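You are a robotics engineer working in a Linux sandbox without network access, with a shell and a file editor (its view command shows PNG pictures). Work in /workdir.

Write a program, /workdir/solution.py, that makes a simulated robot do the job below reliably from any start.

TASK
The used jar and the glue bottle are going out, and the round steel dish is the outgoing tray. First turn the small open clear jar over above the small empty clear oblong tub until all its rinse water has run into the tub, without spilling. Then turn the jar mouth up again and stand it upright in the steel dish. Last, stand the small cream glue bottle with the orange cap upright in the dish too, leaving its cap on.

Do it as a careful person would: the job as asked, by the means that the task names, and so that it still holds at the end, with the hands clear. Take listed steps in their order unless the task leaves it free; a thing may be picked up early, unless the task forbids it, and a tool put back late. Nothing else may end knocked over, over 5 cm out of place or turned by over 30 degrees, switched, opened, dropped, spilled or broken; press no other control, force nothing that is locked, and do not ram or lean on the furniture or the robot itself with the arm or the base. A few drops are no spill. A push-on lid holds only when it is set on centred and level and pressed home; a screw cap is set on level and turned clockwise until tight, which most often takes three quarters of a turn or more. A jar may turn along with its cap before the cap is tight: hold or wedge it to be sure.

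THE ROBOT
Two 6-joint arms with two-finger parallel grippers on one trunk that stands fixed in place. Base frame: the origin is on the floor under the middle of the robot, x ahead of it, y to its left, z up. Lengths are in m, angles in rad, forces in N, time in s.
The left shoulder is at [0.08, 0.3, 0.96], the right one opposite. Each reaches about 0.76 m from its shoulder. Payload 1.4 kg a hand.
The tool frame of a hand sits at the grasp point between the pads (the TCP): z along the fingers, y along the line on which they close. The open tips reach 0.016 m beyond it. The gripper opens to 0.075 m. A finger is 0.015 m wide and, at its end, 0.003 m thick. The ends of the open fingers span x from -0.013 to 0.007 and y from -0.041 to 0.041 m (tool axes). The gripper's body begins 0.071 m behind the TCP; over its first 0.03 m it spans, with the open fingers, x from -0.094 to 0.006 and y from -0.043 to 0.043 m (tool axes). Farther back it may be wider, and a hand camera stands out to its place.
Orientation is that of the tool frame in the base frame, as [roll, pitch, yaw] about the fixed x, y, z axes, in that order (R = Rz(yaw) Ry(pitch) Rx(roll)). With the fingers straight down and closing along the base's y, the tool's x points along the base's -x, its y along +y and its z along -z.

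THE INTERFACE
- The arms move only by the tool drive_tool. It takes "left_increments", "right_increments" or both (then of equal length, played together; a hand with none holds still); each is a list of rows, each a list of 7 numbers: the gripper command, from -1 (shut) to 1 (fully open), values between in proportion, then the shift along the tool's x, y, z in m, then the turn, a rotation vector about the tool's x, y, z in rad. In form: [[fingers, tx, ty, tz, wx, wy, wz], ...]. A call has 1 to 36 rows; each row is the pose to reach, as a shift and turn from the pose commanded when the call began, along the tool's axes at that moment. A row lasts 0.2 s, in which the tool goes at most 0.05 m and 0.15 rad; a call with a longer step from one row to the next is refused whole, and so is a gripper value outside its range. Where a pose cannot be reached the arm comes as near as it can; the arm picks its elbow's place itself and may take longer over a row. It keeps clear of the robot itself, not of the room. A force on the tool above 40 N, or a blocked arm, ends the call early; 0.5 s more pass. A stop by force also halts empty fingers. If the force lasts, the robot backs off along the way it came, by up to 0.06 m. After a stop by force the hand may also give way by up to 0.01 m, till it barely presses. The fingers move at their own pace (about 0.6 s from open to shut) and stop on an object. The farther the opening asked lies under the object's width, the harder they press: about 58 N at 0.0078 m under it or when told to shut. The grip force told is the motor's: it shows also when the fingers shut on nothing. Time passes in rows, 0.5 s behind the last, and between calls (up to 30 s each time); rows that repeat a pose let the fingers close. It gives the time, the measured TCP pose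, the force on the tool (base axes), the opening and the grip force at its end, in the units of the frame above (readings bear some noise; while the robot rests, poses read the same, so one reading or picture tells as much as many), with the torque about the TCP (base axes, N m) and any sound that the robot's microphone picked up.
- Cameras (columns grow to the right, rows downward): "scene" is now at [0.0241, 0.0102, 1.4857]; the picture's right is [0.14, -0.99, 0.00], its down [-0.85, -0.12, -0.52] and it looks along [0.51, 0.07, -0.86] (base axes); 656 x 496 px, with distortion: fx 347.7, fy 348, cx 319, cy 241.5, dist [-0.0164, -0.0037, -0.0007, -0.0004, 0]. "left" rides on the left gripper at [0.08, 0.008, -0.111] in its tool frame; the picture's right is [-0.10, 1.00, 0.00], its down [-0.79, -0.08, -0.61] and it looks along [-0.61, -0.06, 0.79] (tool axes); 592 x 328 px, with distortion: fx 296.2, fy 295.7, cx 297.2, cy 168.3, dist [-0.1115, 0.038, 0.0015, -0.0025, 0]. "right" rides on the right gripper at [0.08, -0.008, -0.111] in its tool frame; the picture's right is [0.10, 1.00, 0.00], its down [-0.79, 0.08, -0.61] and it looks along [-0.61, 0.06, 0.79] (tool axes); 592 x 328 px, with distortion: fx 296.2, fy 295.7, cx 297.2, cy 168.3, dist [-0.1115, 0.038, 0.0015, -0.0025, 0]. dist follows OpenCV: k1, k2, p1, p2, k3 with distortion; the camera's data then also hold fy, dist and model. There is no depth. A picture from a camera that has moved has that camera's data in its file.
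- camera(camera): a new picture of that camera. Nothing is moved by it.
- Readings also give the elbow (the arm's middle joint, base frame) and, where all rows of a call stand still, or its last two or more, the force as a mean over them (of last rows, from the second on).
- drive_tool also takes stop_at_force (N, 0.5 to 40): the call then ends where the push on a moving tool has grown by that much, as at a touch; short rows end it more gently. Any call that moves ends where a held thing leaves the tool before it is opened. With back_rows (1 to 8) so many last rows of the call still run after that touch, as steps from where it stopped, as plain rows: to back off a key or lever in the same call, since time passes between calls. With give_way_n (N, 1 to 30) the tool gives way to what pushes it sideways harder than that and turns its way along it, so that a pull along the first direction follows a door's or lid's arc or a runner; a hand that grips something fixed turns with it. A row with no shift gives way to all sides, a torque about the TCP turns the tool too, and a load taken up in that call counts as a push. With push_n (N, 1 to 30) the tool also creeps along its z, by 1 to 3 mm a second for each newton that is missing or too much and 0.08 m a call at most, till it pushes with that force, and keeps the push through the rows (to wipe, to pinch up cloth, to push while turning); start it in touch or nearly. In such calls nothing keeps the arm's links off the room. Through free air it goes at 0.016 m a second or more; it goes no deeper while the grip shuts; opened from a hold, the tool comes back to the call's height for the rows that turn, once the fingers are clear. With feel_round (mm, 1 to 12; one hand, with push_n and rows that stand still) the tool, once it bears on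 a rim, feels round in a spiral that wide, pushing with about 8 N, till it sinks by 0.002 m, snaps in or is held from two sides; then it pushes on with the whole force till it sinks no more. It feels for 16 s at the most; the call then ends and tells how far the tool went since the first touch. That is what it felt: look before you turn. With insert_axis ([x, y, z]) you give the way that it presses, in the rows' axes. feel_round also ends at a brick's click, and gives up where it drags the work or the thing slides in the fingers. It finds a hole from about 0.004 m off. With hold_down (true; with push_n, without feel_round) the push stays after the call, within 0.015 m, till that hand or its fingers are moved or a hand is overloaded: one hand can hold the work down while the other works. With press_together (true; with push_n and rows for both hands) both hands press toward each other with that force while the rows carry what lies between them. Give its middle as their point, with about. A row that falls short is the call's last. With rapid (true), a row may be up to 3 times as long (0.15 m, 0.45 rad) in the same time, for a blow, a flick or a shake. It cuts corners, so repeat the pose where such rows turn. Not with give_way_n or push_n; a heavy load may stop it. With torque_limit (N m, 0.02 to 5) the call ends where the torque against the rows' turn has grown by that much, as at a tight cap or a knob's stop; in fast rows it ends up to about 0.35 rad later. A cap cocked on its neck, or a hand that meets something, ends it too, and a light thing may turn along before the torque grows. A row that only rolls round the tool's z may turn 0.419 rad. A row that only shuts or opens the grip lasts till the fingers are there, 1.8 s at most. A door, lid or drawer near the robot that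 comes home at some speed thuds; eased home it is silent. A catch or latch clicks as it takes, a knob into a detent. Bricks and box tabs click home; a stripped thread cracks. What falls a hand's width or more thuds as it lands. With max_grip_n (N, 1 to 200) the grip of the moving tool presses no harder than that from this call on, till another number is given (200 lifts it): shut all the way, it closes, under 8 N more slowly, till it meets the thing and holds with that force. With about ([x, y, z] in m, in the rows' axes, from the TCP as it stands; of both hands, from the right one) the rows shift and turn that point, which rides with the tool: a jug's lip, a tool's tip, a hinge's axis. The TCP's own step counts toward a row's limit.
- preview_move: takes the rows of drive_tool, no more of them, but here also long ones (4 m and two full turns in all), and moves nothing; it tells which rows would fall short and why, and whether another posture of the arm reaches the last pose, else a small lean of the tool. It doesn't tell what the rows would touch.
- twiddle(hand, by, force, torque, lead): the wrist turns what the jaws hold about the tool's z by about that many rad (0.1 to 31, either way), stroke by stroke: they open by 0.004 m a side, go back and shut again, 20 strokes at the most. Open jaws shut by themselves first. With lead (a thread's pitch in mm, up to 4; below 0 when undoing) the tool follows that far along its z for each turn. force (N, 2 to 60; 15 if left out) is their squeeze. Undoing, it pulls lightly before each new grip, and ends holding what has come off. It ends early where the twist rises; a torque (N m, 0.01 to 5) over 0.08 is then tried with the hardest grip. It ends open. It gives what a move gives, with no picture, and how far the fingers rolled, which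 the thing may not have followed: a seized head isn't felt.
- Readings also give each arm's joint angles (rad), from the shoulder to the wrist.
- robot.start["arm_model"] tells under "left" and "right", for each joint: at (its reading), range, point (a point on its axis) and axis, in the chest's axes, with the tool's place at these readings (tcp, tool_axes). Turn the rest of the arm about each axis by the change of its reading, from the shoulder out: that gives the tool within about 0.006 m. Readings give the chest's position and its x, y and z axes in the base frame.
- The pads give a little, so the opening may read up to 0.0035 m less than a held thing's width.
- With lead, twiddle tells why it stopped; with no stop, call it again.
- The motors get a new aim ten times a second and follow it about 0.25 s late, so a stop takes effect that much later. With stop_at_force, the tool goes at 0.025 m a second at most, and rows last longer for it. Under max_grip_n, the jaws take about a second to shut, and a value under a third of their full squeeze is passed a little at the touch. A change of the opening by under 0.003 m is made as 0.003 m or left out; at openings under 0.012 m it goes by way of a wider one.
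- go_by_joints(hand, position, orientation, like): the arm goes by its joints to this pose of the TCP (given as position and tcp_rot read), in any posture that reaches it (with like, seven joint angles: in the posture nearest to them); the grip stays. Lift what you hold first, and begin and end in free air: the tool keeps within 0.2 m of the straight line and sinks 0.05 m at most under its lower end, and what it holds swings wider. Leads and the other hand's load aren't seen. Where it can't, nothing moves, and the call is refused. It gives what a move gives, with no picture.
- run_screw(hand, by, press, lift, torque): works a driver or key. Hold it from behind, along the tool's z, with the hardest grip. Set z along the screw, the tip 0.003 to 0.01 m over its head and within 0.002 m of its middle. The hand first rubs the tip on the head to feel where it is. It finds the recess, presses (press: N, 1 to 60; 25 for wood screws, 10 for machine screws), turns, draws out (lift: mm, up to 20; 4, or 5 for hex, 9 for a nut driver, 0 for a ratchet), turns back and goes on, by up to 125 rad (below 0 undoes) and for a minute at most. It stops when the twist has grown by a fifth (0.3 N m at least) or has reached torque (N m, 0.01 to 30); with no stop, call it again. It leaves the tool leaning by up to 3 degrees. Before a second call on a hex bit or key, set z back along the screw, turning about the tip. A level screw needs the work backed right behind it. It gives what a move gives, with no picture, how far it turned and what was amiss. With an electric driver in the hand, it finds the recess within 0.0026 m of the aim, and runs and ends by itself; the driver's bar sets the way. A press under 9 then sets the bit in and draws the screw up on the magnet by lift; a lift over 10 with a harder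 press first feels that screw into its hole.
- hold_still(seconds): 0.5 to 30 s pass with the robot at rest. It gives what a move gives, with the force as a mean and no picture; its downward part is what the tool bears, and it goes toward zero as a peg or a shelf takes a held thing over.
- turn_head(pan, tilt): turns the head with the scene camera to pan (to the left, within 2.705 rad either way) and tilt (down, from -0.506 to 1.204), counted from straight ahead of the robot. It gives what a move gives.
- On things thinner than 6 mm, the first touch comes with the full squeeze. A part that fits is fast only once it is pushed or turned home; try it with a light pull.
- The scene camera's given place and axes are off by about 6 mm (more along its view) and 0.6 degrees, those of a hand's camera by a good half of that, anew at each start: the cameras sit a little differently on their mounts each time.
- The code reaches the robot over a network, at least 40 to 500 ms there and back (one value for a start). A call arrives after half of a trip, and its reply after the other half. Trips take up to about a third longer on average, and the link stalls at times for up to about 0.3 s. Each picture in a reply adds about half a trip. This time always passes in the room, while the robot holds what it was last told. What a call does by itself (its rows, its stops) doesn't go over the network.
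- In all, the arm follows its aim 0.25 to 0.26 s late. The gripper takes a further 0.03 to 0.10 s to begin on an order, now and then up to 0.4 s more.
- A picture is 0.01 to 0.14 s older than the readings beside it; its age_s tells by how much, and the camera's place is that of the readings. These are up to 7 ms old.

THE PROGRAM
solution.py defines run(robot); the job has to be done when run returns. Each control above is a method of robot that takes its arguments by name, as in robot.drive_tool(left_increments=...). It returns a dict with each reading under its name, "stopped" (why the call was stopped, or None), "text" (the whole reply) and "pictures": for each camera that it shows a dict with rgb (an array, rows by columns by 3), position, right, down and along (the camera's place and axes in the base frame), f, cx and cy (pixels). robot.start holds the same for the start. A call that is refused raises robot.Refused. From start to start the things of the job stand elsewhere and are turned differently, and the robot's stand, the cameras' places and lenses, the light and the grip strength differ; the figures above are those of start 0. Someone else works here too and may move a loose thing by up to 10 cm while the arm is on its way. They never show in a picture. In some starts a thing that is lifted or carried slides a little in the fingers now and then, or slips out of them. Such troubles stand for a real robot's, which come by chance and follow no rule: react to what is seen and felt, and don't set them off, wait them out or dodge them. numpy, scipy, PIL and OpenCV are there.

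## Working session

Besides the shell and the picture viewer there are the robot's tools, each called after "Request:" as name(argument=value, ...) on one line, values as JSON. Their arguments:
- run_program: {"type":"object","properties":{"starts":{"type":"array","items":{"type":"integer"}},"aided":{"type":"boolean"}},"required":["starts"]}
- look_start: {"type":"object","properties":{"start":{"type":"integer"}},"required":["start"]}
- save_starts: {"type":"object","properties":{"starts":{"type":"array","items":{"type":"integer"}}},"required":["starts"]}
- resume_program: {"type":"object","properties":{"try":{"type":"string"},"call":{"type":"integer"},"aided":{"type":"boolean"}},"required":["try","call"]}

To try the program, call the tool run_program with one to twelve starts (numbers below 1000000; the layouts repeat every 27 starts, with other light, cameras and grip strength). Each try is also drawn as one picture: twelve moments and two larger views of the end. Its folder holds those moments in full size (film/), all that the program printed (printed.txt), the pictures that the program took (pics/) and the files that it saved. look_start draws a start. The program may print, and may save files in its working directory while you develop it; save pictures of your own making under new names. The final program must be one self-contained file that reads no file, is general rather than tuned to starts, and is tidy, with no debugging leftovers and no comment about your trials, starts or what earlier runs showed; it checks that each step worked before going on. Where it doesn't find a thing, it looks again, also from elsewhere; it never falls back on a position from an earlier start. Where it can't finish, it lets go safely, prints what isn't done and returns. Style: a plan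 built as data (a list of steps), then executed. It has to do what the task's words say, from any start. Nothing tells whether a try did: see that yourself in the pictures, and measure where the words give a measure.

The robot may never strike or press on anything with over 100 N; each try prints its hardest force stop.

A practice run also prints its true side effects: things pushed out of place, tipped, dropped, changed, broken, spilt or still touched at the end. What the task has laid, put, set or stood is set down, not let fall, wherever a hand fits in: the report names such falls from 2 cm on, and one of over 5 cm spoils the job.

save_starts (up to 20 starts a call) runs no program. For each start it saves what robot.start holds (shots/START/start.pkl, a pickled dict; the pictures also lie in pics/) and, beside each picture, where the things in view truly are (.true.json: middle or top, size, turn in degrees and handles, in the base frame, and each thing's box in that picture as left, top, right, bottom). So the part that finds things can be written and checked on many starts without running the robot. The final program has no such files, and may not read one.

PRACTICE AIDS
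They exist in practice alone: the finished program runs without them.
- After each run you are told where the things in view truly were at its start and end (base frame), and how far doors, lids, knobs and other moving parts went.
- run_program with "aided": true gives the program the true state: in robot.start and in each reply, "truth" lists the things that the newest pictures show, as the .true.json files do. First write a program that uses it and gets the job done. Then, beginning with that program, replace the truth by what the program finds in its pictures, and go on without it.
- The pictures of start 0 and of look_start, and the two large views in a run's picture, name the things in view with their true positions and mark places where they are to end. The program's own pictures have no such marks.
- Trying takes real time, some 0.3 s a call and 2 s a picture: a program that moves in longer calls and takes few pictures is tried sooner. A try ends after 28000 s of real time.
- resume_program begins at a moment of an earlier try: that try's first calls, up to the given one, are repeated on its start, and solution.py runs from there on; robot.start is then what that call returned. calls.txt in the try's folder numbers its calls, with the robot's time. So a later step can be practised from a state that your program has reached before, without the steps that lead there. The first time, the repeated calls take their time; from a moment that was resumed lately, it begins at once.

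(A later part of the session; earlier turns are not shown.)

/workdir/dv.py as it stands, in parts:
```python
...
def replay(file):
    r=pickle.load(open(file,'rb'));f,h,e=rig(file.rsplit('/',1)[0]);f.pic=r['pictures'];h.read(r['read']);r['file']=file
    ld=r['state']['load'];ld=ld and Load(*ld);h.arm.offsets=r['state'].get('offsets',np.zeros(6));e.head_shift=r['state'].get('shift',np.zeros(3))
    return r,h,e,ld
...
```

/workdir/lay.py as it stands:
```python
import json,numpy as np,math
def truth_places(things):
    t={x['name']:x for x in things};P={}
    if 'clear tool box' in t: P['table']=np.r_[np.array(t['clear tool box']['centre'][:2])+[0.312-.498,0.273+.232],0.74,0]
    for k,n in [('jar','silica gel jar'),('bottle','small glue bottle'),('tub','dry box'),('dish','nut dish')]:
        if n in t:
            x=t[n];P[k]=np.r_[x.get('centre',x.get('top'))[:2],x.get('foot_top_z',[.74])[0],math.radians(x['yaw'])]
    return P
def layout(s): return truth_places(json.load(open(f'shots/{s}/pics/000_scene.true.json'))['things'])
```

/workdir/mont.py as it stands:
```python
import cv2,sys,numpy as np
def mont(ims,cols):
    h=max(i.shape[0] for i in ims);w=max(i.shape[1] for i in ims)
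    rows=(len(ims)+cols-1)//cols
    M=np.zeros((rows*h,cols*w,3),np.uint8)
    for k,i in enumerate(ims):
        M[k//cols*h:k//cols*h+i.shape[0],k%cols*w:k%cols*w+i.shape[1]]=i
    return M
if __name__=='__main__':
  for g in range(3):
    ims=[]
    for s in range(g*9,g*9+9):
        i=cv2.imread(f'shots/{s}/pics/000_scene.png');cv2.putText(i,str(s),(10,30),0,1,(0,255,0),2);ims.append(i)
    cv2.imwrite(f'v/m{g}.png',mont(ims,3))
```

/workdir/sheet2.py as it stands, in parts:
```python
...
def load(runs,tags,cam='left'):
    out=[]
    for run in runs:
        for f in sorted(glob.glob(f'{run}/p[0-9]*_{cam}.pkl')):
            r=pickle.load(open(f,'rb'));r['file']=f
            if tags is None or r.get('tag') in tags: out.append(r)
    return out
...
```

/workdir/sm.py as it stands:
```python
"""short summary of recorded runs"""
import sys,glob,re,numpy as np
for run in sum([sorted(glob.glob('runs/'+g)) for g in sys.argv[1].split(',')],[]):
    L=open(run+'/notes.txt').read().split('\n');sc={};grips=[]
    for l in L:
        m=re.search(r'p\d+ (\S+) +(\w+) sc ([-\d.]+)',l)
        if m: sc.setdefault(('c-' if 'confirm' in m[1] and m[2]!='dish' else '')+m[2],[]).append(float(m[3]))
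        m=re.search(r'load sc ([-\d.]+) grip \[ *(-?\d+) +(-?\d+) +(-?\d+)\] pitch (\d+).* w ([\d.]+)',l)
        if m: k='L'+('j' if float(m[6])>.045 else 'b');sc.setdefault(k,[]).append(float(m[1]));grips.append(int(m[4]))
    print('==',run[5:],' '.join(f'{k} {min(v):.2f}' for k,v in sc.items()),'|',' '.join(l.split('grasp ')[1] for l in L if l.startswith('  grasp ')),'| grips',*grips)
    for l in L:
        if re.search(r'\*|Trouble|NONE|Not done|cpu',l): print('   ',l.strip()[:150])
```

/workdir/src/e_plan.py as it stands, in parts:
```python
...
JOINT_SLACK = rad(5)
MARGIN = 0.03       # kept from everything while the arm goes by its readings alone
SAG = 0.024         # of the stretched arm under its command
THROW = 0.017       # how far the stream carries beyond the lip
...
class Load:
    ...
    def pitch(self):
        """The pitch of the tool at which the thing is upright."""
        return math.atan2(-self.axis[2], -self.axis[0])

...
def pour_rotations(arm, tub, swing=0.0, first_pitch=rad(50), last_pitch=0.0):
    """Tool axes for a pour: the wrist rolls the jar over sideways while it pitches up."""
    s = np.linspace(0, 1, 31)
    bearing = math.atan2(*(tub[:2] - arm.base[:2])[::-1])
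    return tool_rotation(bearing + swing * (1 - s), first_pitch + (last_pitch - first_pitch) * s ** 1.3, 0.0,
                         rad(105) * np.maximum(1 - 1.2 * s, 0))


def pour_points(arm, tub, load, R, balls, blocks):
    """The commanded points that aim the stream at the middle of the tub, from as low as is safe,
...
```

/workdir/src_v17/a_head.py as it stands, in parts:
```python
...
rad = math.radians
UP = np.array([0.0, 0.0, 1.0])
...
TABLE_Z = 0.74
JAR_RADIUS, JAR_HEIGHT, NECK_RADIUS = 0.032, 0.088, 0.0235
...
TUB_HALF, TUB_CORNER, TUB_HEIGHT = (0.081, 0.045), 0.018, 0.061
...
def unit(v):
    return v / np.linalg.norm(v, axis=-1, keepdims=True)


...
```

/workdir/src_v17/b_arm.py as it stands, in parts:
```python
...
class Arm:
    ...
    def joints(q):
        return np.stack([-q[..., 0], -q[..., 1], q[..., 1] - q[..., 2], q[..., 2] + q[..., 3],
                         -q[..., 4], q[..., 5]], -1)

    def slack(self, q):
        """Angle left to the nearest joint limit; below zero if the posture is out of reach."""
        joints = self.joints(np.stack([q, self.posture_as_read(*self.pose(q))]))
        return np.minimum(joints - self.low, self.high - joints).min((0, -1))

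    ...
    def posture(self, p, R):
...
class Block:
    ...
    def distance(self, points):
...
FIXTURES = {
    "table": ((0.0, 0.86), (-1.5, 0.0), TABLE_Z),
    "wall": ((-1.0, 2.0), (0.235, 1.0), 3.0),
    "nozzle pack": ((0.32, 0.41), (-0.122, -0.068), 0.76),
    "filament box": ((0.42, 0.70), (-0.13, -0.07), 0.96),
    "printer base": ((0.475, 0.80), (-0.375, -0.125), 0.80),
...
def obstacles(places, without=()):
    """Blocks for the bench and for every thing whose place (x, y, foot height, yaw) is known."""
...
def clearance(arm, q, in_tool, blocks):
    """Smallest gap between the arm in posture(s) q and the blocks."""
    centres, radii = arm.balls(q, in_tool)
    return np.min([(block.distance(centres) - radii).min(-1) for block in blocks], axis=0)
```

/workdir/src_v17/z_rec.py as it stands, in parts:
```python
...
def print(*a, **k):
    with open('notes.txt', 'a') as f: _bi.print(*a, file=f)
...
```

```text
truly, at the end (base frame, m): silica gel jar middle [0.351, -0.055, 0.798], turned 168.0 degrees; dry box middle [0.565, -0.055, 0.77], turned 92.0 degrees; nut dish top [0.367, -0.037, 0.754], turned 112.0 degrees; small glue bottle middle [0.391, -0.011, 0.809], turned -99.0 degrees; grey note card middle [0.382, -0.284, 0.84], its own corners [[0.315, -0.259, 0.746], [0.44, -0.246, 0.745], [0.448, -0.303, 0.936], [0.323, -0.315, 0.937]], 32% lying open; duct tape roll middle [0.4, -0.328, 0.824], turned 0.0 degrees; parts leaflet middle [0.443, -0.253, 0.849], its own corners [[0.311, -0.235, 0.744], [0.511, -0.343, 0.744], [0.514, -0.344, 0.954], [0.311, -0.225, 0.954]], 5% lying open; bubble mailer middle [0.443, -0.208, 0.894], its own corners [[0.344, -0.215, 0.744], [0.542, -0.215, 0.744], [0.542, -0.215, 1.044], [0.344, -0.215, 1.044]], 3%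 lying open; clear tool box middle [0.448, -0.282, 0.805], turned -90.0 degrees; near blue lid flap middle [0.452, -0.413, 0.841], turned to 222.0 degrees (shut 0.0, open 222.0); rear blue lid flap middle [0.444, -0.175, 0.83], turned to 258.0 degrees (shut 0.0, open 258.0); white gauge strip middle [0.418, -0.447, 0.741], its own corners [[0.382, -0.475, 0.74], [0.463, -0.439, 0.74], [0.454, -0.419, 0.74], [0.373, -0.455, 0.74]], 100% lying open; steel parts dish middle [0.367, -0.037, 0.761], turned 112.0 degrees; glue bottle cap middle [0.391, -0.011, 0.856], turned -99.0 degrees; big laptop escape key middle [0.504, -0.549, 0.76], slid to -0.0 (shut 0.0, open 0.002); big laptop s key middle [0.454, -0.6, 0.76], slid to -0.0 (shut 0.0, open 0.002)
truly, parts that move: near blue lid flap turns from 0 (shut) to 222 (open) degrees: 222 at the start, 222 to 222 on the way, 222 at the end; rear blue lid flap turns from 0 (shut) to 258 (open) degrees: 258 at the start, 258 to 258 on the way, 258 at the end; big laptop escape key slides from 0 (shut) to 2 (open) mm: -0 at the start, -0 to -0 on the way, -0 at the end; small printer start button slides from 0 (shut) to 2 (open) mm: -0 at the start, -0 to -0 on the way, -0 at the end; small printer head slides from -90 (shut) to 20 (open) mm: 0 at the start, 0 to 0 on the way, 0 at the end; small printer arm slides from 6 (shut) to -130 (open) mm: -0 at the start, -0 to -0 on the way, -0 at the end; big laptop s key slides from 0 (shut) to 2 (open) mm: -0 at the start, -0 to -0 on the way, -0 at the end

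start 132: the program ran to its end; ended at 145 s after 96 calls; force stops 0; side effects: none; picture: runs/025_start132/film.png
truly, at the start (base frame, m): silica gel jar middle [0.551, 0.171, 0.784], turned -105.0 degrees; dry box middle [0.564, -0.043, 0.77], turned -104.0 degrees; nut dish top [0.384, 0.002, 0.754], turned 69.0 degrees; small glue bottle middle [0.445, 0.192, 0.795], turned -87.0 degrees; glue bottle cap middle [0.445, 0.192, 0.842], turned -87.0 degrees; grey note card middle [0.433, -0.286, 0.841], its own corners [[0.367, -0.264, 0.746], [0.492, -0.253, 0.744], [0.498, -0.303, 0.938], [0.374, -0.314, 0.939]], 29% lying open; duct tape roll middle [0.45, -0.328, 0.824], turned 0.0 degrees; parts leaflet middle [0.493, -0.253, 0.849], its own corners [[0.361, -0.235, 0.744], [0.561, -0.343, 0.744], [0.564, -0.344, 0.954], [0.361, -0.225, 0.954]], 5% lying open; bubble mailer middle [0.493, -0.208, 0.894], its own corners [[0.394, -0.215, 0.744], [0.592, -0.215, 0.744], [0.592, -0.215, 1.044], [0.394, -0.215, 1.044]], 3% lying open; clear tool box middle [0.498, -0.282, 0.805], turned -90.0 degrees; near blue lid flap middle [0.502, -0.413, 0.841], turned to 222.0 degrees (shut 0.0, open 222.0); rear blue lid flap middle [0.494, -0.175, 0.83], turned to 258.0 degrees (shut 0.0, open 258.0); white gauge strip middle [0.468, -0.447, 0.741], its own corners [[0.432, -0.475, 0.74], [0.513, -0.439, 0.74], [0.504, -0.419, 0.74], [0.423, -0.455, 0.74]], 100% lying open; steel parts dish middle [0.384, 0.002, 0.761], turned 69.0 degrees; nozzle pack middle [0.678, 0.128, 0.749], turned -8.0 degrees; big laptop s key middle [0.504, -0.6, 0.76], slid to -0.0 (shut 0.0, open 0.002)
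truly, at the end (base frame, m): silica gel jar middle [0.373, -0.015, 0.798], turned -136.0 degrees; dry box middle [0.564, -0.043, 0.77], turned -104.0 degrees; nut dish top [0.384, 0.002, 0.754], turned 69.0 degrees; small glue bottle middle [0.409, 0.034, 0.809], turned -116.0 degrees; grey note card middle [0.433, -0.286, 0.841], its own corners [[0.367, -0.264, 0.746], [0.492, -0.253, 0.744], [0.498, -0.303, 0.938], [0.374, -0.314, 0.939]], 29% lying open; duct tape roll middle [0.45, -0.328, 0.824], turned 0.0 degrees; parts leaflet middle [0.493, -0.253, 0.849], its own corners [[0.361, -0.235, 0.744], [0.561, -0.343, 0.744], [0.564, -0.344, 0.954], [0.361, -0.225, 0.954]], 5% lying open; bubble mailer middle [0.493, -0.208, 0.894], its own corners [[0.394, -0.215, 0.744], [0.592, -0.215, 0.744], [0.592, -0.215, 1.044], [0.394, -0.215, 1.044]], 3% lying open; clear tool box middle [0.498, -0.282, 0.805], turned -90.0 degrees; near blue lid flap middle [0.502, -0.413, 0.841], turned to 222.0 degrees (shut 0.0, open 222.0); rear blue lid flap middle [0.494, -0.175, 0.83], turned to 258.0 degrees (shut 0.0, open 258.0); white gauge strip middle [0.468, -0.447, 0.741], its own corners [[0.432, -0.475, 0.74], [0.513, -0.439, 0.74], [0.504, -0.419, 0.74], [0.423, -0.455, 0.74]], 100% lying open; glue bottle cap middle [0.409, 0.034, 0.856], turned -116.0 degrees; steel parts dish middle [0.384, 0.002, 0.761], turned 69.0 degrees; big laptop s key middle [0.504, -0.6, 0.76], slid to -0.0 (shut 0.0, open 0.002); nozzle pack middle [0.678, 0.128, 0.749], turned -8.0 degrees
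truly, parts that move: near blue lid flap turns from 0 (shut) to 222 (open) degrees: 222 at the start, 222 to 222 on the way, 222 at the end; rear blue lid flap turns from 0 (shut) to 258 (open) degrees: 258 at the start, 258 to 258 on the way, 258 at the end; big laptop s key slides from 0 (shut) to 2 (open) mm: -0 at the start, -0 to -0 on the way, -0 at the end; small printer start button slides from 0 (shut) to 2 (open) mm: -0 at the start, -0 to -0 on the way, -0 at the end; small printer arm slides from 6 (shut) to -130 (open) mm: -0 at the start, -0 to -0 on the way, -0 at the end; small printer head slides from -90 (shut) to 20 (open) mm: 0 at the start, 0 to 0 on the way, 0 at the end

start 133: the program ran to its end; ended at 168 s after 98 calls; force stops 0; side effects: none; picture: runs/025_start133/film.png
truly, at the start (base frame, m): silica gel jar middle [0.437, 0.129, 0.784], turned 118.0 degrees; dry box middle [0.584, -0.05, 0.77], turned -99.0 degrees; nut dish top [0.408, -0.053, 0.754], turned 12.0 degrees; small glue bottle middle [0.294, 0.183, 0.795], turned 72.0 degrees; grey note card middle [0.383, -0.285, 0.841], its own corners [[0.317, -0.262, 0.746], [0.442, -0.251, 0.744], [0.448, -0.303, 0.937], [0.324, -0.314, 0.938]], 30% lying open; duct tape roll middle [0.4, -0.328, 0.824], turned 0.0 degrees; parts leaflet middle [0.443, -0.253, 0.849], its own corners [[0.311, -0.235, 0.744], [0.511, -0.343, 0.744], [0.515, -0.344, 0.954], [0.311, -0.225, 0.954]], 6% lying open; glue bottle cap middle [0.294, 0.183, 0.842], turned 72.0 degrees; bubble mailer middle [0.443, -0.208, 0.894], its own corners [[0.344, -0.215, 0.744], [0.542, -0.215, 0.744], [0.542, -0.215, 1.044], [0.344, -0.215, 1.044]], 3% lying open; clear tool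 box middle [0.448, -0.282, 0.805], turned -90.0 degrees; near blue lid flap middle [0.452, -0.413, 0.841], turned to 222.0 degrees (shut 0.0, open 222.0); rear blue lid flap middle [0.444, -0.175, 0.83], turned to 258.0 degrees (shut 0.0, open 258.0); white gauge strip middle [0.418, -0.447, 0.741], its own corners [[0.382, -0.475, 0.74], [0.463, -0.439, 0.74], [0.454, -0.419, 0.74], [0.373, -0.455, 0.74]], 100% lying open; steel parts dish middle [0.408, -0.053, 0.761], turned 12.0 degrees; nozzle pack middle [0.628, 0.128, 0.749], turned -8.0 degrees; big laptop escape key middle [0.504, -0.549, 0.76], slid to -0.0 (shut 0.0, open 0.002)
truly, at the end (base frame, m): silica gel jar middle [0.397, -0.071, 0.798], turned 105.0 degrees; dry box middle [0.584, -0.05, 0.77], turned -99.0 degrees; nut dish top [0.408, -0.053, 0.754], turned 12.0 degrees; small glue bottle middle [0.431, -0.028, 0.809], turned 47.0 degrees; grey note card middle [0.383, -0.285, 0.841], its own corners [[0.317, -0.262, 0.746], [0.442, -0.251, 0.745], [0.448, -0.303, 0.937], [0.324, -0.314, 0.938]], 30% lying open; duct tape roll middle [0.4, -0.328, 0.824], turned 0.0 degrees; parts leaflet middle [0.443, -0.253, 0.849], its own corners [[0.311, -0.235, 0.744], [0.511, -0.343, 0.744], [0.515, -0.344, 0.954], [0.311, -0.225, 0.954]], 6% lying open; bubble mailer middle [0.443, -0.208, 0.894], its own corners [[0.344, -0.215, 0.744], [0.542, -0.215, 0.744], [0.542, -0.215, 1.044], [0.344, -0.215, 1.044]], 3% lying open; clear tool box middle [0.448, -0.282, 0.805], turned -90.0 degrees; near blue lid flap middle [0.452, -0.413, 0.841], turned to 222.0 degrees (shut 0.0, open 222.0); rear blue lid flap middle [0.444, -0.175, 0.83], turned to 258.0 degrees (shut 0.0, open 258.0); white gauge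 strip middle [0.418, -0.447, 0.741], its own corners [[0.382, -0.475, 0.74], [0.463, -0.439, 0.74], [0.454, -0.419, 0.74], [0.373, -0.455, 0.74]], 100% lying open; fuse case middle [0.555, -0.294, 0.774], turned -90.0 degrees; steel parts dish middle [0.408, -0.053, 0.761], turned 12.0 degrees; glue bottle cap middle [0.431, -0.028, 0.856], turned 47.0 degrees; big laptop escape key middle [0.504, -0.549, 0.76], slid to -0.0 (shut 0.0, open 0.002)
truly, parts that move: near blue lid flap turns from 0 (shut) to 222 (open) degrees: 222 at the start, 222 to 222 on the way, 222 at the end; rear blue lid flap turns from 0 (shut) to 258 (open) degrees: 258 at the start, 258 to 258 on the way, 258 at the end; big laptop escape key slides from 0 (shut) to 2 (open) mm: -0 at the start, -0 to -0 on the way, -0 at the end; small printer start button slides from 0 (shut) to 2 (open) mm: -0 at the start, -0 to -0 on the way, -0 at the end; small printer head slides from -90 (shut) to 20 (open) mm: 0 at the start, 0 to 0 on the way, 0 at the end; small printer arm slides from 6 (shut) to -130 (open) mm: -0 at the start, -0 to -0 on the way, -0 at the end; big laptop s key slides from 0 (shut) to 2 (open) mm: -0 at the start, -0 to -0 on the way, -0 at the end

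start 134: the program ran to its end; ended at 150 s after 88 calls; force stops 0; side effects: none; picture: runs/025_start134/film.png
truly, at the start (base frame, m): silica gel jar middle [0.439, 0.216, 0.784], turned -97.0 degrees; dry box middle [0.582, 0.033, 0.77], turned -66.0 degrees; nut dish top [0.406, 0.004, 0.754], turned -1.0 degrees; small glue bottle middle [0.292, 0.151, 0.795], turned 7.0 degrees; near blue lid flap middle [0.452, -0.363, 0.841], turned to 222.0 degrees (shut 0.0, open 222.0); duct tape roll middle [0.4, -0.278, 0.824], turned 0.0 degrees; white gauge strip middle [0.418, -0.397, 0.741], its own corners [[0.382, -0.425, 0.74], [0.463, -0.389, 0.74], [0.454, -0.369, 0.74], [0.373, -0.405, 0.74]], 100% lying open; grey note card middle [0.383, -0.238, 0.842], its own corners [[0.318, -0.217, 0.745], [0.442, -0.207, 0.744], [0.447, -0.253, 0.939], [0.323, -0.263, 0.94]], 27% lying open; glue bottle cap middle [0.292, 0.151, 0.842], turned 7.0 degrees; big laptop s key middle [0.454, -0.55, 0.76], slid to -0.0 (shut 0.0, open 0.002); clear tool box middle [0.448, -0.232, 0.805], turned -90.0 degrees; parts leaflet middle [0.443, -0.203, 0.849], its own corners [[0.311, -0.185, 0.744], [0.511, -0.293, 0.744], [0.514, -0.294, 0.954], [0.311, -0.175, 0.954]], 5% lying open; big laptop space key middle [0.419, -0.618, 0.76], slid to -0.0 (shut 0.0, open 0.002); bubble mailer middle [0.443, -0.158, 0.894], its own corners [[0.344, -0.165, 0.744], [0.542, -0.165, 0.744], [0.542, -0.165, 1.044], [0.344, -0.165, 1.044]], 3% lying open; big laptop middle [0.43, -0.663, 0.751], turned -89.0 degrees; nozzle pack middle [0.628, 0.178, 0.749], turned -8.0 degrees
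truly, at the end (base frame, m): silica gel jar middle [0.394, -0.014, 0.798], turned 74.0 degrees; dry box middle [0.582, 0.033, 0.77], turned -66.0 degrees; nut dish top [0.406, 0.004, 0.754], turned -1.0 degrees; small glue bottle middle [0.426, 0.034, 0.809], turned 4.0 degrees; near blue lid flap middle [0.452, -0.363, 0.841], turned to 222.0 degrees (shut 0.0, open 222.0); duct tape roll middle [0.4, -0.278, 0.824], turned 0.0 degrees; white gauge strip middle [0.418, -0.397, 0.741], its own corners [[0.382, -0.425, 0.74], [0.463, -0.389, 0.74], [0.454, -0.369, 0.74], [0.373, -0.405, 0.74]], 100% lying open; grey note card middle [0.383, -0.238, 0.842], its own corners [[0.318, -0.217, 0.745], [0.442, -0.207, 0.744], [0.447, -0.253, 0.939], [0.323, -0.263, 0.94]], 27% lying open; big laptop s key middle [0.454, -0.55, 0.76], slid to -0.0 (shut 0.0, open 0.002); clear tool box middle [0.448, -0.232, 0.805], turned -90.0 degrees; parts leaflet middle [0.443, -0.203, 0.849], its own corners [[0.311, -0.185, 0.744], [0.511, -0.293, 0.744], [0.514, -0.294, 0.954], [0.311, -0.175, 0.954]], 5% lying open; big laptop space key middle [0.419, -0.618, 0.76], slid to -0.0 (shut 0.0, open 0.002); bubble mailer middle [0.443, -0.158, 0.894], its own corners [[0.344, -0.165, 0.744], [0.542, -0.165, 0.744], [0.542, -0.165, 1.044], [0.344, -0.165, 1.044]], 3% lying open; glue bottle cap middle [0.426, 0.034, 0.856], turned 4.0 degrees; big laptop middle [0.43, -0.663, 0.751], turned -89.0 degrees; rear blue lid flap middle [0.444, -0.125, 0.83], turned to 258.0 degrees (shut 0.0, open 258.0)
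truly, parts that move: near blue lid flap turns from 0 (shut) to 222 (open) degrees: 222 at the start, 222 to 222 on the way, 222 at the end; big laptop s key slides from 0 (shut) to 2 (open) mm: -0 at the start, -0 to -0 on the way, -0 at the end; big laptop space key slides from 0 (shut) to 2 (open) mm: -0 at the start, -0 to -0 on the way, -0 at the end; small printer start button slides from 0 (shut) to 2 (open) mm: -0 at the start, -0 to -0 on the way, -0 at the end; small printer arm slides from 6 (shut) to -130 (open) mm: -0 at the start, -0 to -0 on the way, -0 at the end; rear blue lid flap turns from 0 (shut) to 258 (open) degrees: 258 at the start, 258 to 258 on the way, 258 at the end; small printer head slides from -90 (shut) to 20 (open) mm: 0 at the start, 0 to 0 on the way, 0 at the end
```

```bash
cd /workdir; export OMP_NUM_THREADS=1 OPENBLAS_NUM_THREADS=1; python3 sm.py '025_*' | cut -c1-200 | sed 's/jar 0\...* | jar 120/| jar 120/' ; python3 t35.py '025_*'; head -30 runs/025_start130/notes.txt | cut -c1-170
```

```text
== 025_start123 | jar 120 az 90 bottle 100 az -115 | grips 33 34 33 36 36 43 42 42 78 77 78 81 77 77
    cpu 19 calls 91 seats {'jar': [-4, -21], 'bottle': [7, 37]} true {'jar': [-5, -22], 'bottle': [6, 36]}
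== 025_start124 | jar 120 az 85 bottle 90 az 85 | grips 31 29 29 29 29 29 29 28 65 65 65 65 65 65
    cpu 17 calls 98 seats {'jar': [-10, -17], 'bottle': [26, 25]} true {'jar': [-13, -17], 'bottle': [25, 27]}
== 025_start125 | jar 120 az 100 bottle 100 az -130 bottle 100 az -130 | grips 34 31 30 33 30 27 27 30 80 66 65 66 65 6
    Trouble while trying to take the glue bottle: the bottle slid in the fingers
    cpu 19 calls 123 seats {'jar': [-11, -22], 'bottle': [16, 30]} true {'jar': [-11, -23], 'bottle': [16, 30]}
== 025_start126 | jar 120 az 100 bottle 100 az 70 | grips 29 29 31 29 30 31 26 26 58 58 58 58 58
    cpu 17 calls 94 seats {'jar': [-16, -12], 'bottle': [28, 36]} true {'jar': [-15, -15], 'bottle': [30, 34]}
== 025_start127 | jar 120 az 90 jar 120 az 85 bottle 100 az 75 bottle 100 az 75 | grips 34 35 31 30 29 29 28 31 35 34 8
    * stopped 17 stopped in row 11 (left hand): the held thing left the tool; the commanded pose is now the measured one
    Trouble while trying to take the jar: stopped in row 11 (left hand): the held thing left the tool; the commanded pose is now the measured one
    Trouble while trying to take the glue bottle: the bottle slid in the fingers
    cpu 30 calls 151 seats {'jar': [-18, -26], 'bottle': [16, 32]} true {'jar': [-17, -23], 'bottle': [13, 34]}
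== 025_start128 | jar 120 az 95 bottle 100 az 75 | grips 31 27 29 26 29 28 27 28 63 63 63 63 63
    cpu 17 calls 97 seats {'jar': [-12, -15], 'bottle': [21, 28]} true {'jar': [-11, -17], 'bottle': [24, 30]}
== 025_start129 | jar 120 az 95 bottle 90 az 65 | grips 37 35 36 34 36 36 39 36 59 59 59 59 59
    cpu 17 calls 101 seats {'jar': [-17, -9], 'bottle': [40, 24]} true {'jar': [-17, -10], 'bottle': [35, 23]}
== 025_start130 | jar 120 az 90 jar 120 az 95 | grips 58 29 34 31 32 32 31
    Trouble while trying to take the jar: the jar slid in the fingers
    Trouble while trying to empty the jar into the tub: the tub is out of reach for pouring
    Trouble while trying to empty the jar into the tub: the tub is out of reach for pouring
    Trouble while trying to empty the jar into the tub: the tub is out of reach for pouring
    Trouble while trying to empty the jar into the tub: the tub is out of reach for pouring
    Trouble while trying to empty the jar into the tub: the tub is out of reach for pouring
    Not done: empty the jar into the tub; stand the jar in the dish; take the glue bottle; stand the glue bottle in the dish; draw the hand back
    cpu 36 calls 98 seats {} true {'jar': [100, 185], 'bottle': [-16, 250]}
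== 025_start131 | jar 120 az 85 bottle 90 az -90 | grips 31 33 30 30 31 31 31 31 59 59 59 60 60
    cpu 18 calls 104 seats {'jar': [-16, -16], 'bottle': [29, 28]} true {'jar': [-16, -18], 'bottle': [24, 26]}
== 025_start132 | jar 120 az 90 bottle 90 az 85 | grips 32 32 32 32 30 30 31 30 66 66 66 65 65
    cpu 17 calls 96 seats {'jar': [-12, -18], 'bottle': [27, 35]} true {'jar': [-11, -17], 'bottle': [25, 32]}
== 025_start133 | jar 120 az 75 bottle 110 az 75 | grips 29 36 32 33 35 35 35 35 35 56 61 53 55 53 61 53
    cpu 19 calls 98 seats {'jar': [-10, -15], 'bottle': [26, 27]} true {'jar': [-11, -18], 'bottle': [23, 25]}
== 025_start134 | jar 120 az -115 bottle 90 az 60 | grips 35 33 34 32 33 32 31 41 63 63 62 62 63
    * moved bottle [0.292 0.151 0.795] -> [0.289 0.153 0.795] tilt 0 call 63
    cpu 16 calls 88 seats {'jar': [-13, -17], 'bottle': [20, 33]} true {'jar': [-12, -18], 'bottle': [20, 30]}
025_123   |  48° -12 acr -12 h 108 |  78° -16 acr -16 h  66 | 112° -15 acr -14 h  88 | 143° -14 acr -12 h 140
025_124   |  48° -17 acr -16 h 111 |  78° -21 acr -23 h  74 | 110° -17 acr -18 h  88 | 140° -12 acr -11 h 150
025_125   |  64° -20 acr  -0 h  97 |  92° -22 acr  -5 h  62 | 120° -21 acr   0 h 102 | 141° -20 acr   6 h 138
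025_126   |  55° -14 acr -14 h 143 |  85° -19 acr -19 h  70 | 115° -17 acr -16 h  94 | 141° -12 acr -10 h 137
025_127   |  47°  -5 acr   0 h 117 |  78° -13 acr  -1 h  83 | 114° -14 acr  -9 h  92 | 150° -17 acr -14 h 150
025_128   |  55° -15 acr -12 h 138 |  85° -22 acr -17 h  59 | 115° -20 acr -19 h  84 | 139° -18 acr -18 h 130
025_129   |  63° -14 acr -14 h 160 |  92° -17 acr -18 h 156 | 120° -10 acr -10 h 114 | 147° -10 acr  -8 h 146
025_130  
025_131   |  48° -12 acr -13 h 109 |  78° -18 acr -18 h  69 | 110° -17 acr -16 h  94 | 142° -12 acr -11 h 143
025_132   |  47° -12 acr -12 h  98 |  77° -17 acr -17 h  65 | 109° -18 acr -18 h  88 | 140° -15 acr -14 h 153
025_133   |  56° -13 acr -14 h 102 |  85° -16 acr -16 h  66 | 115° -14 acr -14 h 100 | 145° -14 acr -12 h 140
025_134   |  63° -17 acr -17 h  81 |  90° -26 acr -25 h  70 | 119° -24 acr -21 h  96 | 139° -22 acr -11 h 151
    2 p001 survey [0.8  0.54 0.41 0.48 0.48] {'dish': [2, 1], 'jar': [1, 0], 'bottle': [0, -4], 'tub': [3, 1]}
  grasp jar 120 az 90
    5 p002 survey [0.55 0.43 0.46] {'dish': [2, 2], 'jar': [1, 0], 'bottle': [-1, -3], 'tub': [3, 1]}
    6 p003 take:jar/sight:jar                           jar sc 0.37 d [ 0  0 -7] rel [   2   34 -150] true-app [-4 -1] lag [-3 -3 -8] off [-3.1 -1.2 -0.8] sh [2 1]
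   10 p004 take:jar/come_down:jar                       jar sc 0.40 d [1 0 7] rel [   0    1 -126] true-app [-5 -1] lag [0 0 2] 
   13 p005 take:jar/come_down:jar                       jar sc 0.38 d [-2 -4  5] rel [ -2  -1 -73] true-app [-3  2] lag [-2  0 -7] 
   15 p006 take:jar/come_down:jar                       jar sc 0.35 d [ 0 -1  0] rel [  0  -1 -33] true-app [-3  4] lag [-2 -2 -7] 
   17 p007 take:jar/come_down:jar                       jar sc 0.33 d [-1  0 -2] rel [  0   4 -34] true-app [-2  4] lag [-1 -2 -5] 
   20 p008    load sc 0.36 grip [-5  0 58] pitch 120 side 0 wet True 0.31 w 0.0612
  release at -1 lag [-1 -1 -6]
Trouble while trying to take the jar: the jar slid in the fingers
   36 p009 survey [0.55 0.41 0.45 0.47] {'dish': [4, 3], 'jar': [4, 2], 'bottle': [2, -2], 'tub': [5, 2]}
  grasp jar 120 az 95
   39 p010 survey [0.54 0.43 0.46] {'dish': [5, 2], 'jar': [4, 2], 'bottle': [2, -2], 'tub': [5, 2]}
   40 p011 take:jar/sight:jar                           jar sc 0.38 d [ 0 -2  0] rel [   0   25 -168] true-app [-3  1] lag [ 1 -4 -3] off [-3.2 -0.9 -0.7] sh [ 2 -1]
   43 p012 take:jar/come_down:jar                       jar sc 0.37 d [-1  3  2] rel [  -1    6 -129] true-app [-3 -2] lag [-1  1 -4] 
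   45 p013 take:jar/come_down:jar                       jar sc 0.37 d [0 0 1] rel [ -1   3 -82] true-app [-2 -1] lag [-1  1 -8] 
   47 p014 take:jar/come_down:jar                       jar sc 0.35 d [-1 -1  2] rel [  0   1 -31] true-app [-2 -1] lag [-1  1 -7] 
   50 p015    load sc 0.37 grip [-1  0 29] pitch 121 side 0 wet True 0.20 w 0.0616
   52 p016 survey [0.51] {'dish': [4, 1], 'bottle': [1, -4], 'tub': [5, 1]}
   53 p017    load sc 0.44 grip [-3  0 34] pitch 118 side 0 wet True 0.20 w 0.0616
   53 p017 pour/sight:tub                               tub sc 0.31 d [-1 -3  0] rel [  34   -6 -165] true-app [-4  4] lag [ 5 -1  2] off [-2.4 -0.7 -2.1] sh [ 2 -3]
Trouble while trying to empty the jar into the tub: the tub is out of reach for pouring
   57 p018 survey [0.56 0.42 0.46] {'dish': [3, -1], 'bottle': [1, -6], 'tub': [4, -1]}
   59 p019 survey [0.52] {'dish': [4, -1], 'bottle': [1, -6], 'tub': [4, -1]}
   60 p020    load sc 0.44 grip [-3  0 31] pitch 118 side 0 wet True 0.20 w 0.0612
   60 p020 pour/sight:tub                               tub sc 0.32 d [-1  0  1] rel [  33   -3 -166] true-app [-3  2] lag [ 5 -3  2] off [-2.4 -0.8 -2.2] sh [ 1 -3]
Trouble while trying to empty the jar into the tub: the tub is out of reach for pouring
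   64 p021 survey [0.56 0.43 0.46] {'dish': [3, -1], 'bottle': [1, -6], 'tub': [4, -1]}
   66 p022 survey [0.51] {'dish': [4, -2], 'bottle': [1, -6], 'tub': [4, -1]}
```

View /workdir/v/a.png

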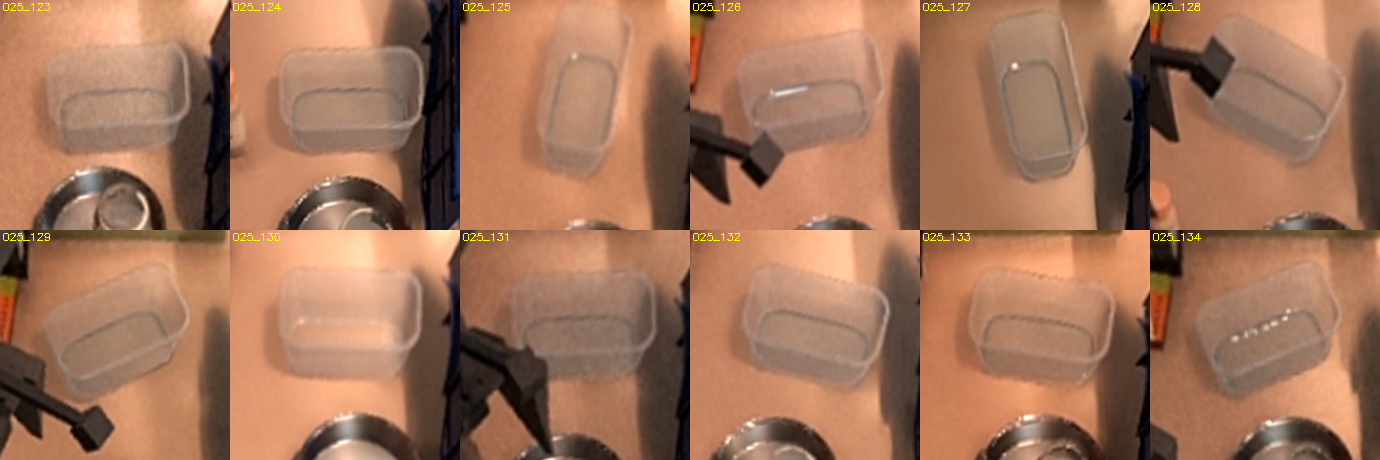

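```bash
cd /workdir; export OMP_NUM_THREADS=1 OPENBLAS_NUM_THREADS=1; cat > t38.py <<'E'
from dv import *
D=np.degrees
r,h,e,ld=replay(glob.glob('runs/'+sys.argv[1]+'*')[0]);arm=h.arm;P=r['state']['places'];print(P,ld.foot,D(ld.pitch()),D(arm.offsets),D(arm.low),D(arm.high))
balls=h.balls(ld);blocks=obstacles(P,['jar']);tub=P['tub'];load=ld
names=['chest']+list(FIXTURES)+[n for n in P if n not in('table','jar')]
for swing,fp in itertools.product([0,-20,20,-40],[50,40,30,20,10]):
    R=pour_rotations(arm,tub,rad(swing),rad(fp),math.pi-rad(142)-math.asin(-ld.axis[2]))
    axis=R@load.axis;tilt=np.arccos(axis[:,2])
    lip = R @ load.foot + JAR_HEIGHT * axis + NECK_RADIUS * unit(axis * axis[:, 2:] - UP)
    p = np.c_[tub[:2] - lip[:, :2] - THROW * axis[:, :2], -lip[:, 2]]
    heights = TABLE_Z + TUB_HEIGHT + np.arange(0.03, 0.19, 0.006)
    columns = p[:, None] + heights[:, None] * UP
    a=(arm.slack(arm.posture(columns + SAG * UP, R[:, None])) > JOINT_SLACK);b=(clearance(arm, arm.posture(columns, R[:, None]), balls, blocks) > MARGIN)
    pp,c=pour_points(arm,tub,load,R,balls,blocks);q=arm.posture(pp,R);J=arm.joints(q);sl=np.minimum(J-arm.low,arm.high-J)
    k=np.argmin(sl.min(1))
    i=min(8,30);cen,rr=arm.balls(arm.posture(columns[0,5],R[0]),balls);who=names[int(np.argmin([(bl.distance(cen)-rr).min() for bl in blocks]))]
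    print(swing,fp,f"t0 {D(tilt[0]):.0f} cost {c:.3f} nofit",np.flatnonzero(~(a&b).any(1)),'minslack',f"{D(sl.min()):.0f} joint {sl[k].argmin()} at {k}",'h',(heights[(a&b).argmax(1)][::5]*1000-801).round(),who)
E
python3 t38.py 025_start130/p017; grep -n "pour" runs/025_start129/notes.txt | cut -c1-120
```

```text
{'table': array([0.366, 0.22 , 0.74 , 0.   ]), 'dish': array([ 0.469, -0.062,  0.74 ,  0.   ]), 'jar': array([0.566, 0.118, 0.74 , 0.   ]), 'bottle': array([0.45 , 0.183, 0.74 , 0.   ]), 'tub': array([ 0.651, -0.052,  0.74 ,  1.531])} [-0.016  0.     0.024] 121.31430390366755 [ 0.     0.     0.    -3.16  -0.872 -0.746] [-147.    -177.007   15.     -73.206  -87.    -117.   ] [172.     26.993 160.226 100.794  87.    117.   ]
0 50 t0 42 cost inf nofit [ 0  1  2  3  4  5  6  7  8  9 10 11 12 13 14 15 16 17 18 19 20] minslack -15 joint 2 at 0 h [ 30.  30.  30.  30.  30.  90. 108.] tub
0 40 t0 49 cost inf nofit [ 0  1  2  3  4  5  6  7  8  9 10 11 12 13 14 15 16 17 18] minslack -15 joint 2 at 0 h [ 30.  30.  30.  30.  78.  90. 108.] tub
0 30 t0 57 cost inf nofit [ 0  1  2  3  4  5  6  7  8  9 10 11 12 13 14 15 16] minslack -15 joint 2 at 0 h [ 30.  30.  30.  30.  84.  96. 108.] tub
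0 20 t0 65 cost inf nofit [ 0  1  2  3  4  5  6  7  8  9 10 11 12 13] minslack -3 joint 2 at 3 h [ 30.  30.  30.  66.  84.  96. 108.] tub
0 10 t0 74 cost inf nofit [0 1 2 3 4 5 6 7 8 9] minslack 5 joint 2 at 0 h [ 30.  30.  54.  78.  90. 102. 108.] tub
-20 50 t0 42 cost inf nofit [ 0  1  2  3  4  5  6  7  8  9 10 11 12 13 14 15 16 17 18 19 20 21] minslack -15 joint 2 at 0 h [ 30.  30.  30.  30.  30.  90. 108.] tub
-20 40 t0 49 cost inf nofit [ 0  1  2  3  4  5  6  7  8  9 10 11 12 13 14 15 16 17 18 19] minslack -15 joint 2 at 0 h [ 30.  30.  30.  30.  78.  90. 108.] tub
-20 30 t0 57 cost inf nofit [ 0  1  2  3  4  5  6  7  8  9 10 11 12 13 14 15 16 17 18] minslack -15 joint 2 at 0 h [ 30.  30.  30.  30.  84.  96. 108.] tub
-20 20 t0 65 cost inf nofit [ 0  1  2  3  4  5  6  7  8  9 10 11 12 13 14 15 16] minslack -15 joint 2 at 0 h [ 30.  30.  30.  30.  84.  96. 108.] tub
-20 10 t0 74 cost inf nofit [ 0  1  2  3  4  5  6  7  8  9 10 11 12 13 14] minslack -15 joint 2 at 0 h [ 30.  30.  30.  78.  90. 102. 108.] tub
20 50 t0 42 cost inf nofit [ 0  1  2  3  4  5  6  7  8  9 10 11 12 13 14 15 16 17 18 19 20] minslack -15 joint 2 at 0 h [ 30.  30.  30.  30.  30.  90. 108.] tub
20 40 t0 49 cost inf nofit [ 0  1  2  3  4  5  6  7  8  9 10 11 12 13 14 15 16 17] minslack -15 joint 2 at 3 h [ 30.  30.  30.  30.  78.  90. 108.] tub
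20 30 t0 57 cost inf nofit [ 0  1  2  3  4  5  6  7  8  9 10 11 12 13] minslack 4 joint 5 at 0 h [ 30.  30.  30.  60.  78.  96. 108.] tub
20 20 t0 65 cost 0.898 nofit [] minslack 7 joint 5 at 0 h [ 84.  66.  54.  66.  84.  96. 108.] tub
20 10 t0 74 cost inf nofit [] minslack 9 joint 5 at 0 h [ 90.  66.  54.  78.  90. 102. 108.] tub
-40 50 t0 42 cost inf nofit [ 0  1  2  3  4  5  6  7  8  9 10 11 12 13 14 15 16 17 18 19 20 21] minslack -15 joint 2 at 0 h [ 30.  30.  30.  30.  30.  90. 108.] tub
-40 40 t0 49 cost inf nofit [ 0  1  2  3  4  5  6  7  8  9 10 11 12 13 14 15 16 17 18 19 20] minslack -15 joint 2 at 0 h [ 30.  30.  30.  30.  30.  90. 108.] tub
-40 30 t0 57 cost inf nofit [ 0  1  2  3  4  5  6  7  8  9 10 11 12 13 14 15 16 17 18 19] minslack -15 joint 2 at 0 h [ 30.  30.  30.  30.  84.  96. 108.] tub
-40 20 t0 65 cost inf nofit [ 0  1  2  3  4  5  6  7  8  9 10 11 12 13 14 15 16 17 18] minslack -15 joint 2 at 0 h [ 30.  30.  30.  30.  84.  96. 108.] tub
-40 10 t0 74 cost inf nofit [ 0  1  2  3  4  5  6  7  8  9 10 11 12 13 14 15 16 17] minslack -15 joint 2 at 0 h [ 30.  30.  30.  30.  90. 102. 108.] tub
12:   25 p010 pour/sight:tub                               tub sc 0.52 d [ 3 -1 -2] rel [ -21   24 -224] true-app [1 0] 
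15:   28 p012 pour                                         tub sc 0.31 d [ 3  1 -1] rel [ -66    3 -221] true-app [-2  0
```

```bash
cd /workdir; export OMP_NUM_THREADS=1 OPENBLAS_NUM_THREADS=1; python3 t38.py 025_start129/p012 | head -16; sed -n 8,18p runs/025_start129/notes.txt | cut -c1-170; cat lay.py
```

```text
{'table': array([0.266, 0.217, 0.74 , 0.   ]), 'dish': array([ 0.354, -0.043,  0.74 ,  0.   ]), 'jar': array([0.523, 0.187, 0.74 , 0.   ]), 'bottle': array([0.365, 0.087, 0.74 , 0.   ]), 'tub': array([ 0.578, -0.018,  0.74 , -1.135])} [-0.021  0.     0.029] 120.06960996841373 [ 0.     0.     0.    -0.9    2.244 -1.756] [-147.004 -176.995   15.     -73.222  -87.    -117.   ] [171.996  27.005 160.248 100.778  87.    117.   ]
0 50 t0 42 cost inf nofit [0 1 2 3 4 5 7 8 9] minslack 5 joint 3 at 30 h [ 30.  30. 156. 114.  78.  96. 120.] filament box
0 40 t0 49 cost 0.940 nofit [] minslack 5 joint 3 at 30 h [162. 120. 156. 102.  84. 102. 120.] filament box
0 30 t0 57 cost 0.940 nofit [] minslack 5 joint 3 at 30 h [156. 114. 150.  66.  90. 102. 120.] filament box
0 20 t0 65 cost 0.907 nofit [] minslack 5 joint 3 at 30 h [156. 108.  54.  72.  96. 108. 120.] tub
0 10 t0 74 cost inf nofit [] minslack 5 joint 3 at 30 h [150.  66.  54.  84. 102. 108. 120.] tub
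-20 50 t0 42 cost inf nofit [ 0  1  2  3  4  5  6  7  8  9 10 11] minslack -15 joint 2 at 0 h [ 30.  30.  30. 114.  78.  96. 120.] tub
-20 40 t0 49 cost inf nofit [0 1 2 3 4 5 6 7 8 9] minslack 5 joint 3 at 30 h [ 30.  30. 162. 114.  84. 102. 120.] tub
-20 30 t0 57 cost inf nofit [0 1 2 3 4 5 6 7] minslack 5 joint 3 at 30 h [ 30.  30. 168. 114.  90. 102. 120.] tub
-20 20 t0 65 cost inf nofit [1 2 3 4 5 6 7] minslack 5 joint 3 at 30 h [186.  30. 168. 108.  96. 108. 120.] filament box
-20 10 t0 74 cost inf nofit [1 2 3 4 5 6 7] minslack 5 joint 3 at 30 h [186.  30. 168.  84. 102. 108. 120.] tub
20 50 t0 42 cost inf nofit [0 1] minslack 1 joint 5 at 0 h [ 30. 120.  54.  48.  78.  96. 120.] tub
20 40 t0 49 cost inf nofit [0] minslack 3 joint 5 at 0 h [ 30. 102.  54.  54.  84. 102. 120.] tub
20 30 t0 57 cost inf nofit [0] minslack 4 joint 5 at 0 h [ 30.  66.  54.  66.  90. 102. 120.] tub
20 20 t0 65 cost inf nofit [0] minslack 5 joint 3 at 30 h [ 30.  66.  54.  72.  96. 108. 120.] tub
20 10 t0 74 cost inf nofit [] minslack 5 joint 3 at 30 h [ 90.  66.  54.  78. 102. 108. 120.] tub
   19 p007 take:jar/come_down:jar                       jar sc 0.37 d [0 0 0] rel [  0   3 -34] true-app [1 6] lag [ 4 -1  9] 
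   22 p008    load sc 0.40 grip [-4  0 37] pitch 120 side 0 wet True 0.31 w 0.0612
   24 p009 survey [0.49 0.5  0.55] {'dish': [-2, 3], 'bottle': [-2, -1], 'tub': [-6, 2]}
   25 p010    load sc 0.43 grip [-4  0 35] pitch 120 side 0 wet True 0.31 w 0.0612
   25 p010 pour/sight:tub                               tub sc 0.52 d [ 3 -1 -2] rel [ -21   24 -224] true-app [1 0] lag [ 3 -3  5] off [-0.9  2.2 -1.8] sh [ -2 -12]
   27 p011 survey [0.5  0.48 0.55] {'dish': [0, 2], 'bottle': [0, -3], 'tub': [-4, 0]}
   28 p012    load sc 0.38 grip [-4  0 36] pitch 120 side 0 wet True 0.31 w 0.0612
   28 p012 pour                                         tub sc 0.31 d [ 3  1 -1] rel [ -66    3 -221] true-app [-2  0] lag [ 2  0 22] 
   35 p013    load sc 0.51 grip [-2  0 34] pitch 124 side 0 wet False 0.04 w 0.0607
   37 p014 survey [] {'dish': [0, 2], 'bottle': [0, -3], 'tub': [-4, 0]}
   38 p015    load sc 0.45 grip [-1  0 36] pitch 126 side 0 wet False 0.04 w 0.0607
import json,numpy as np,math
def truth_places(things):
    t={x['name']:x for x in things};P={}
    if 'clear tool box' in t: P['table']=np.r_[np.array(t['clear tool box']['centre'][:2])+[0.312-.498,0.273+.232],0.74,0]
    for k,n in [('jar','silica gel jar'),('bottle','small glue bottle'),('tub','dry box'),('dish','nut dish')]:
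        if n in t:
            x=t[n];P[k]=np.r_[x.get('centre',x.get('top'))[:2],x.get('foot_top_z',[.74])[0],math.radians(x['yaw'])]
    return P
def layout(s): return truth_places(json.load(open(f'shots/{s}/pics/000_scene.true.json'))['things'])
```

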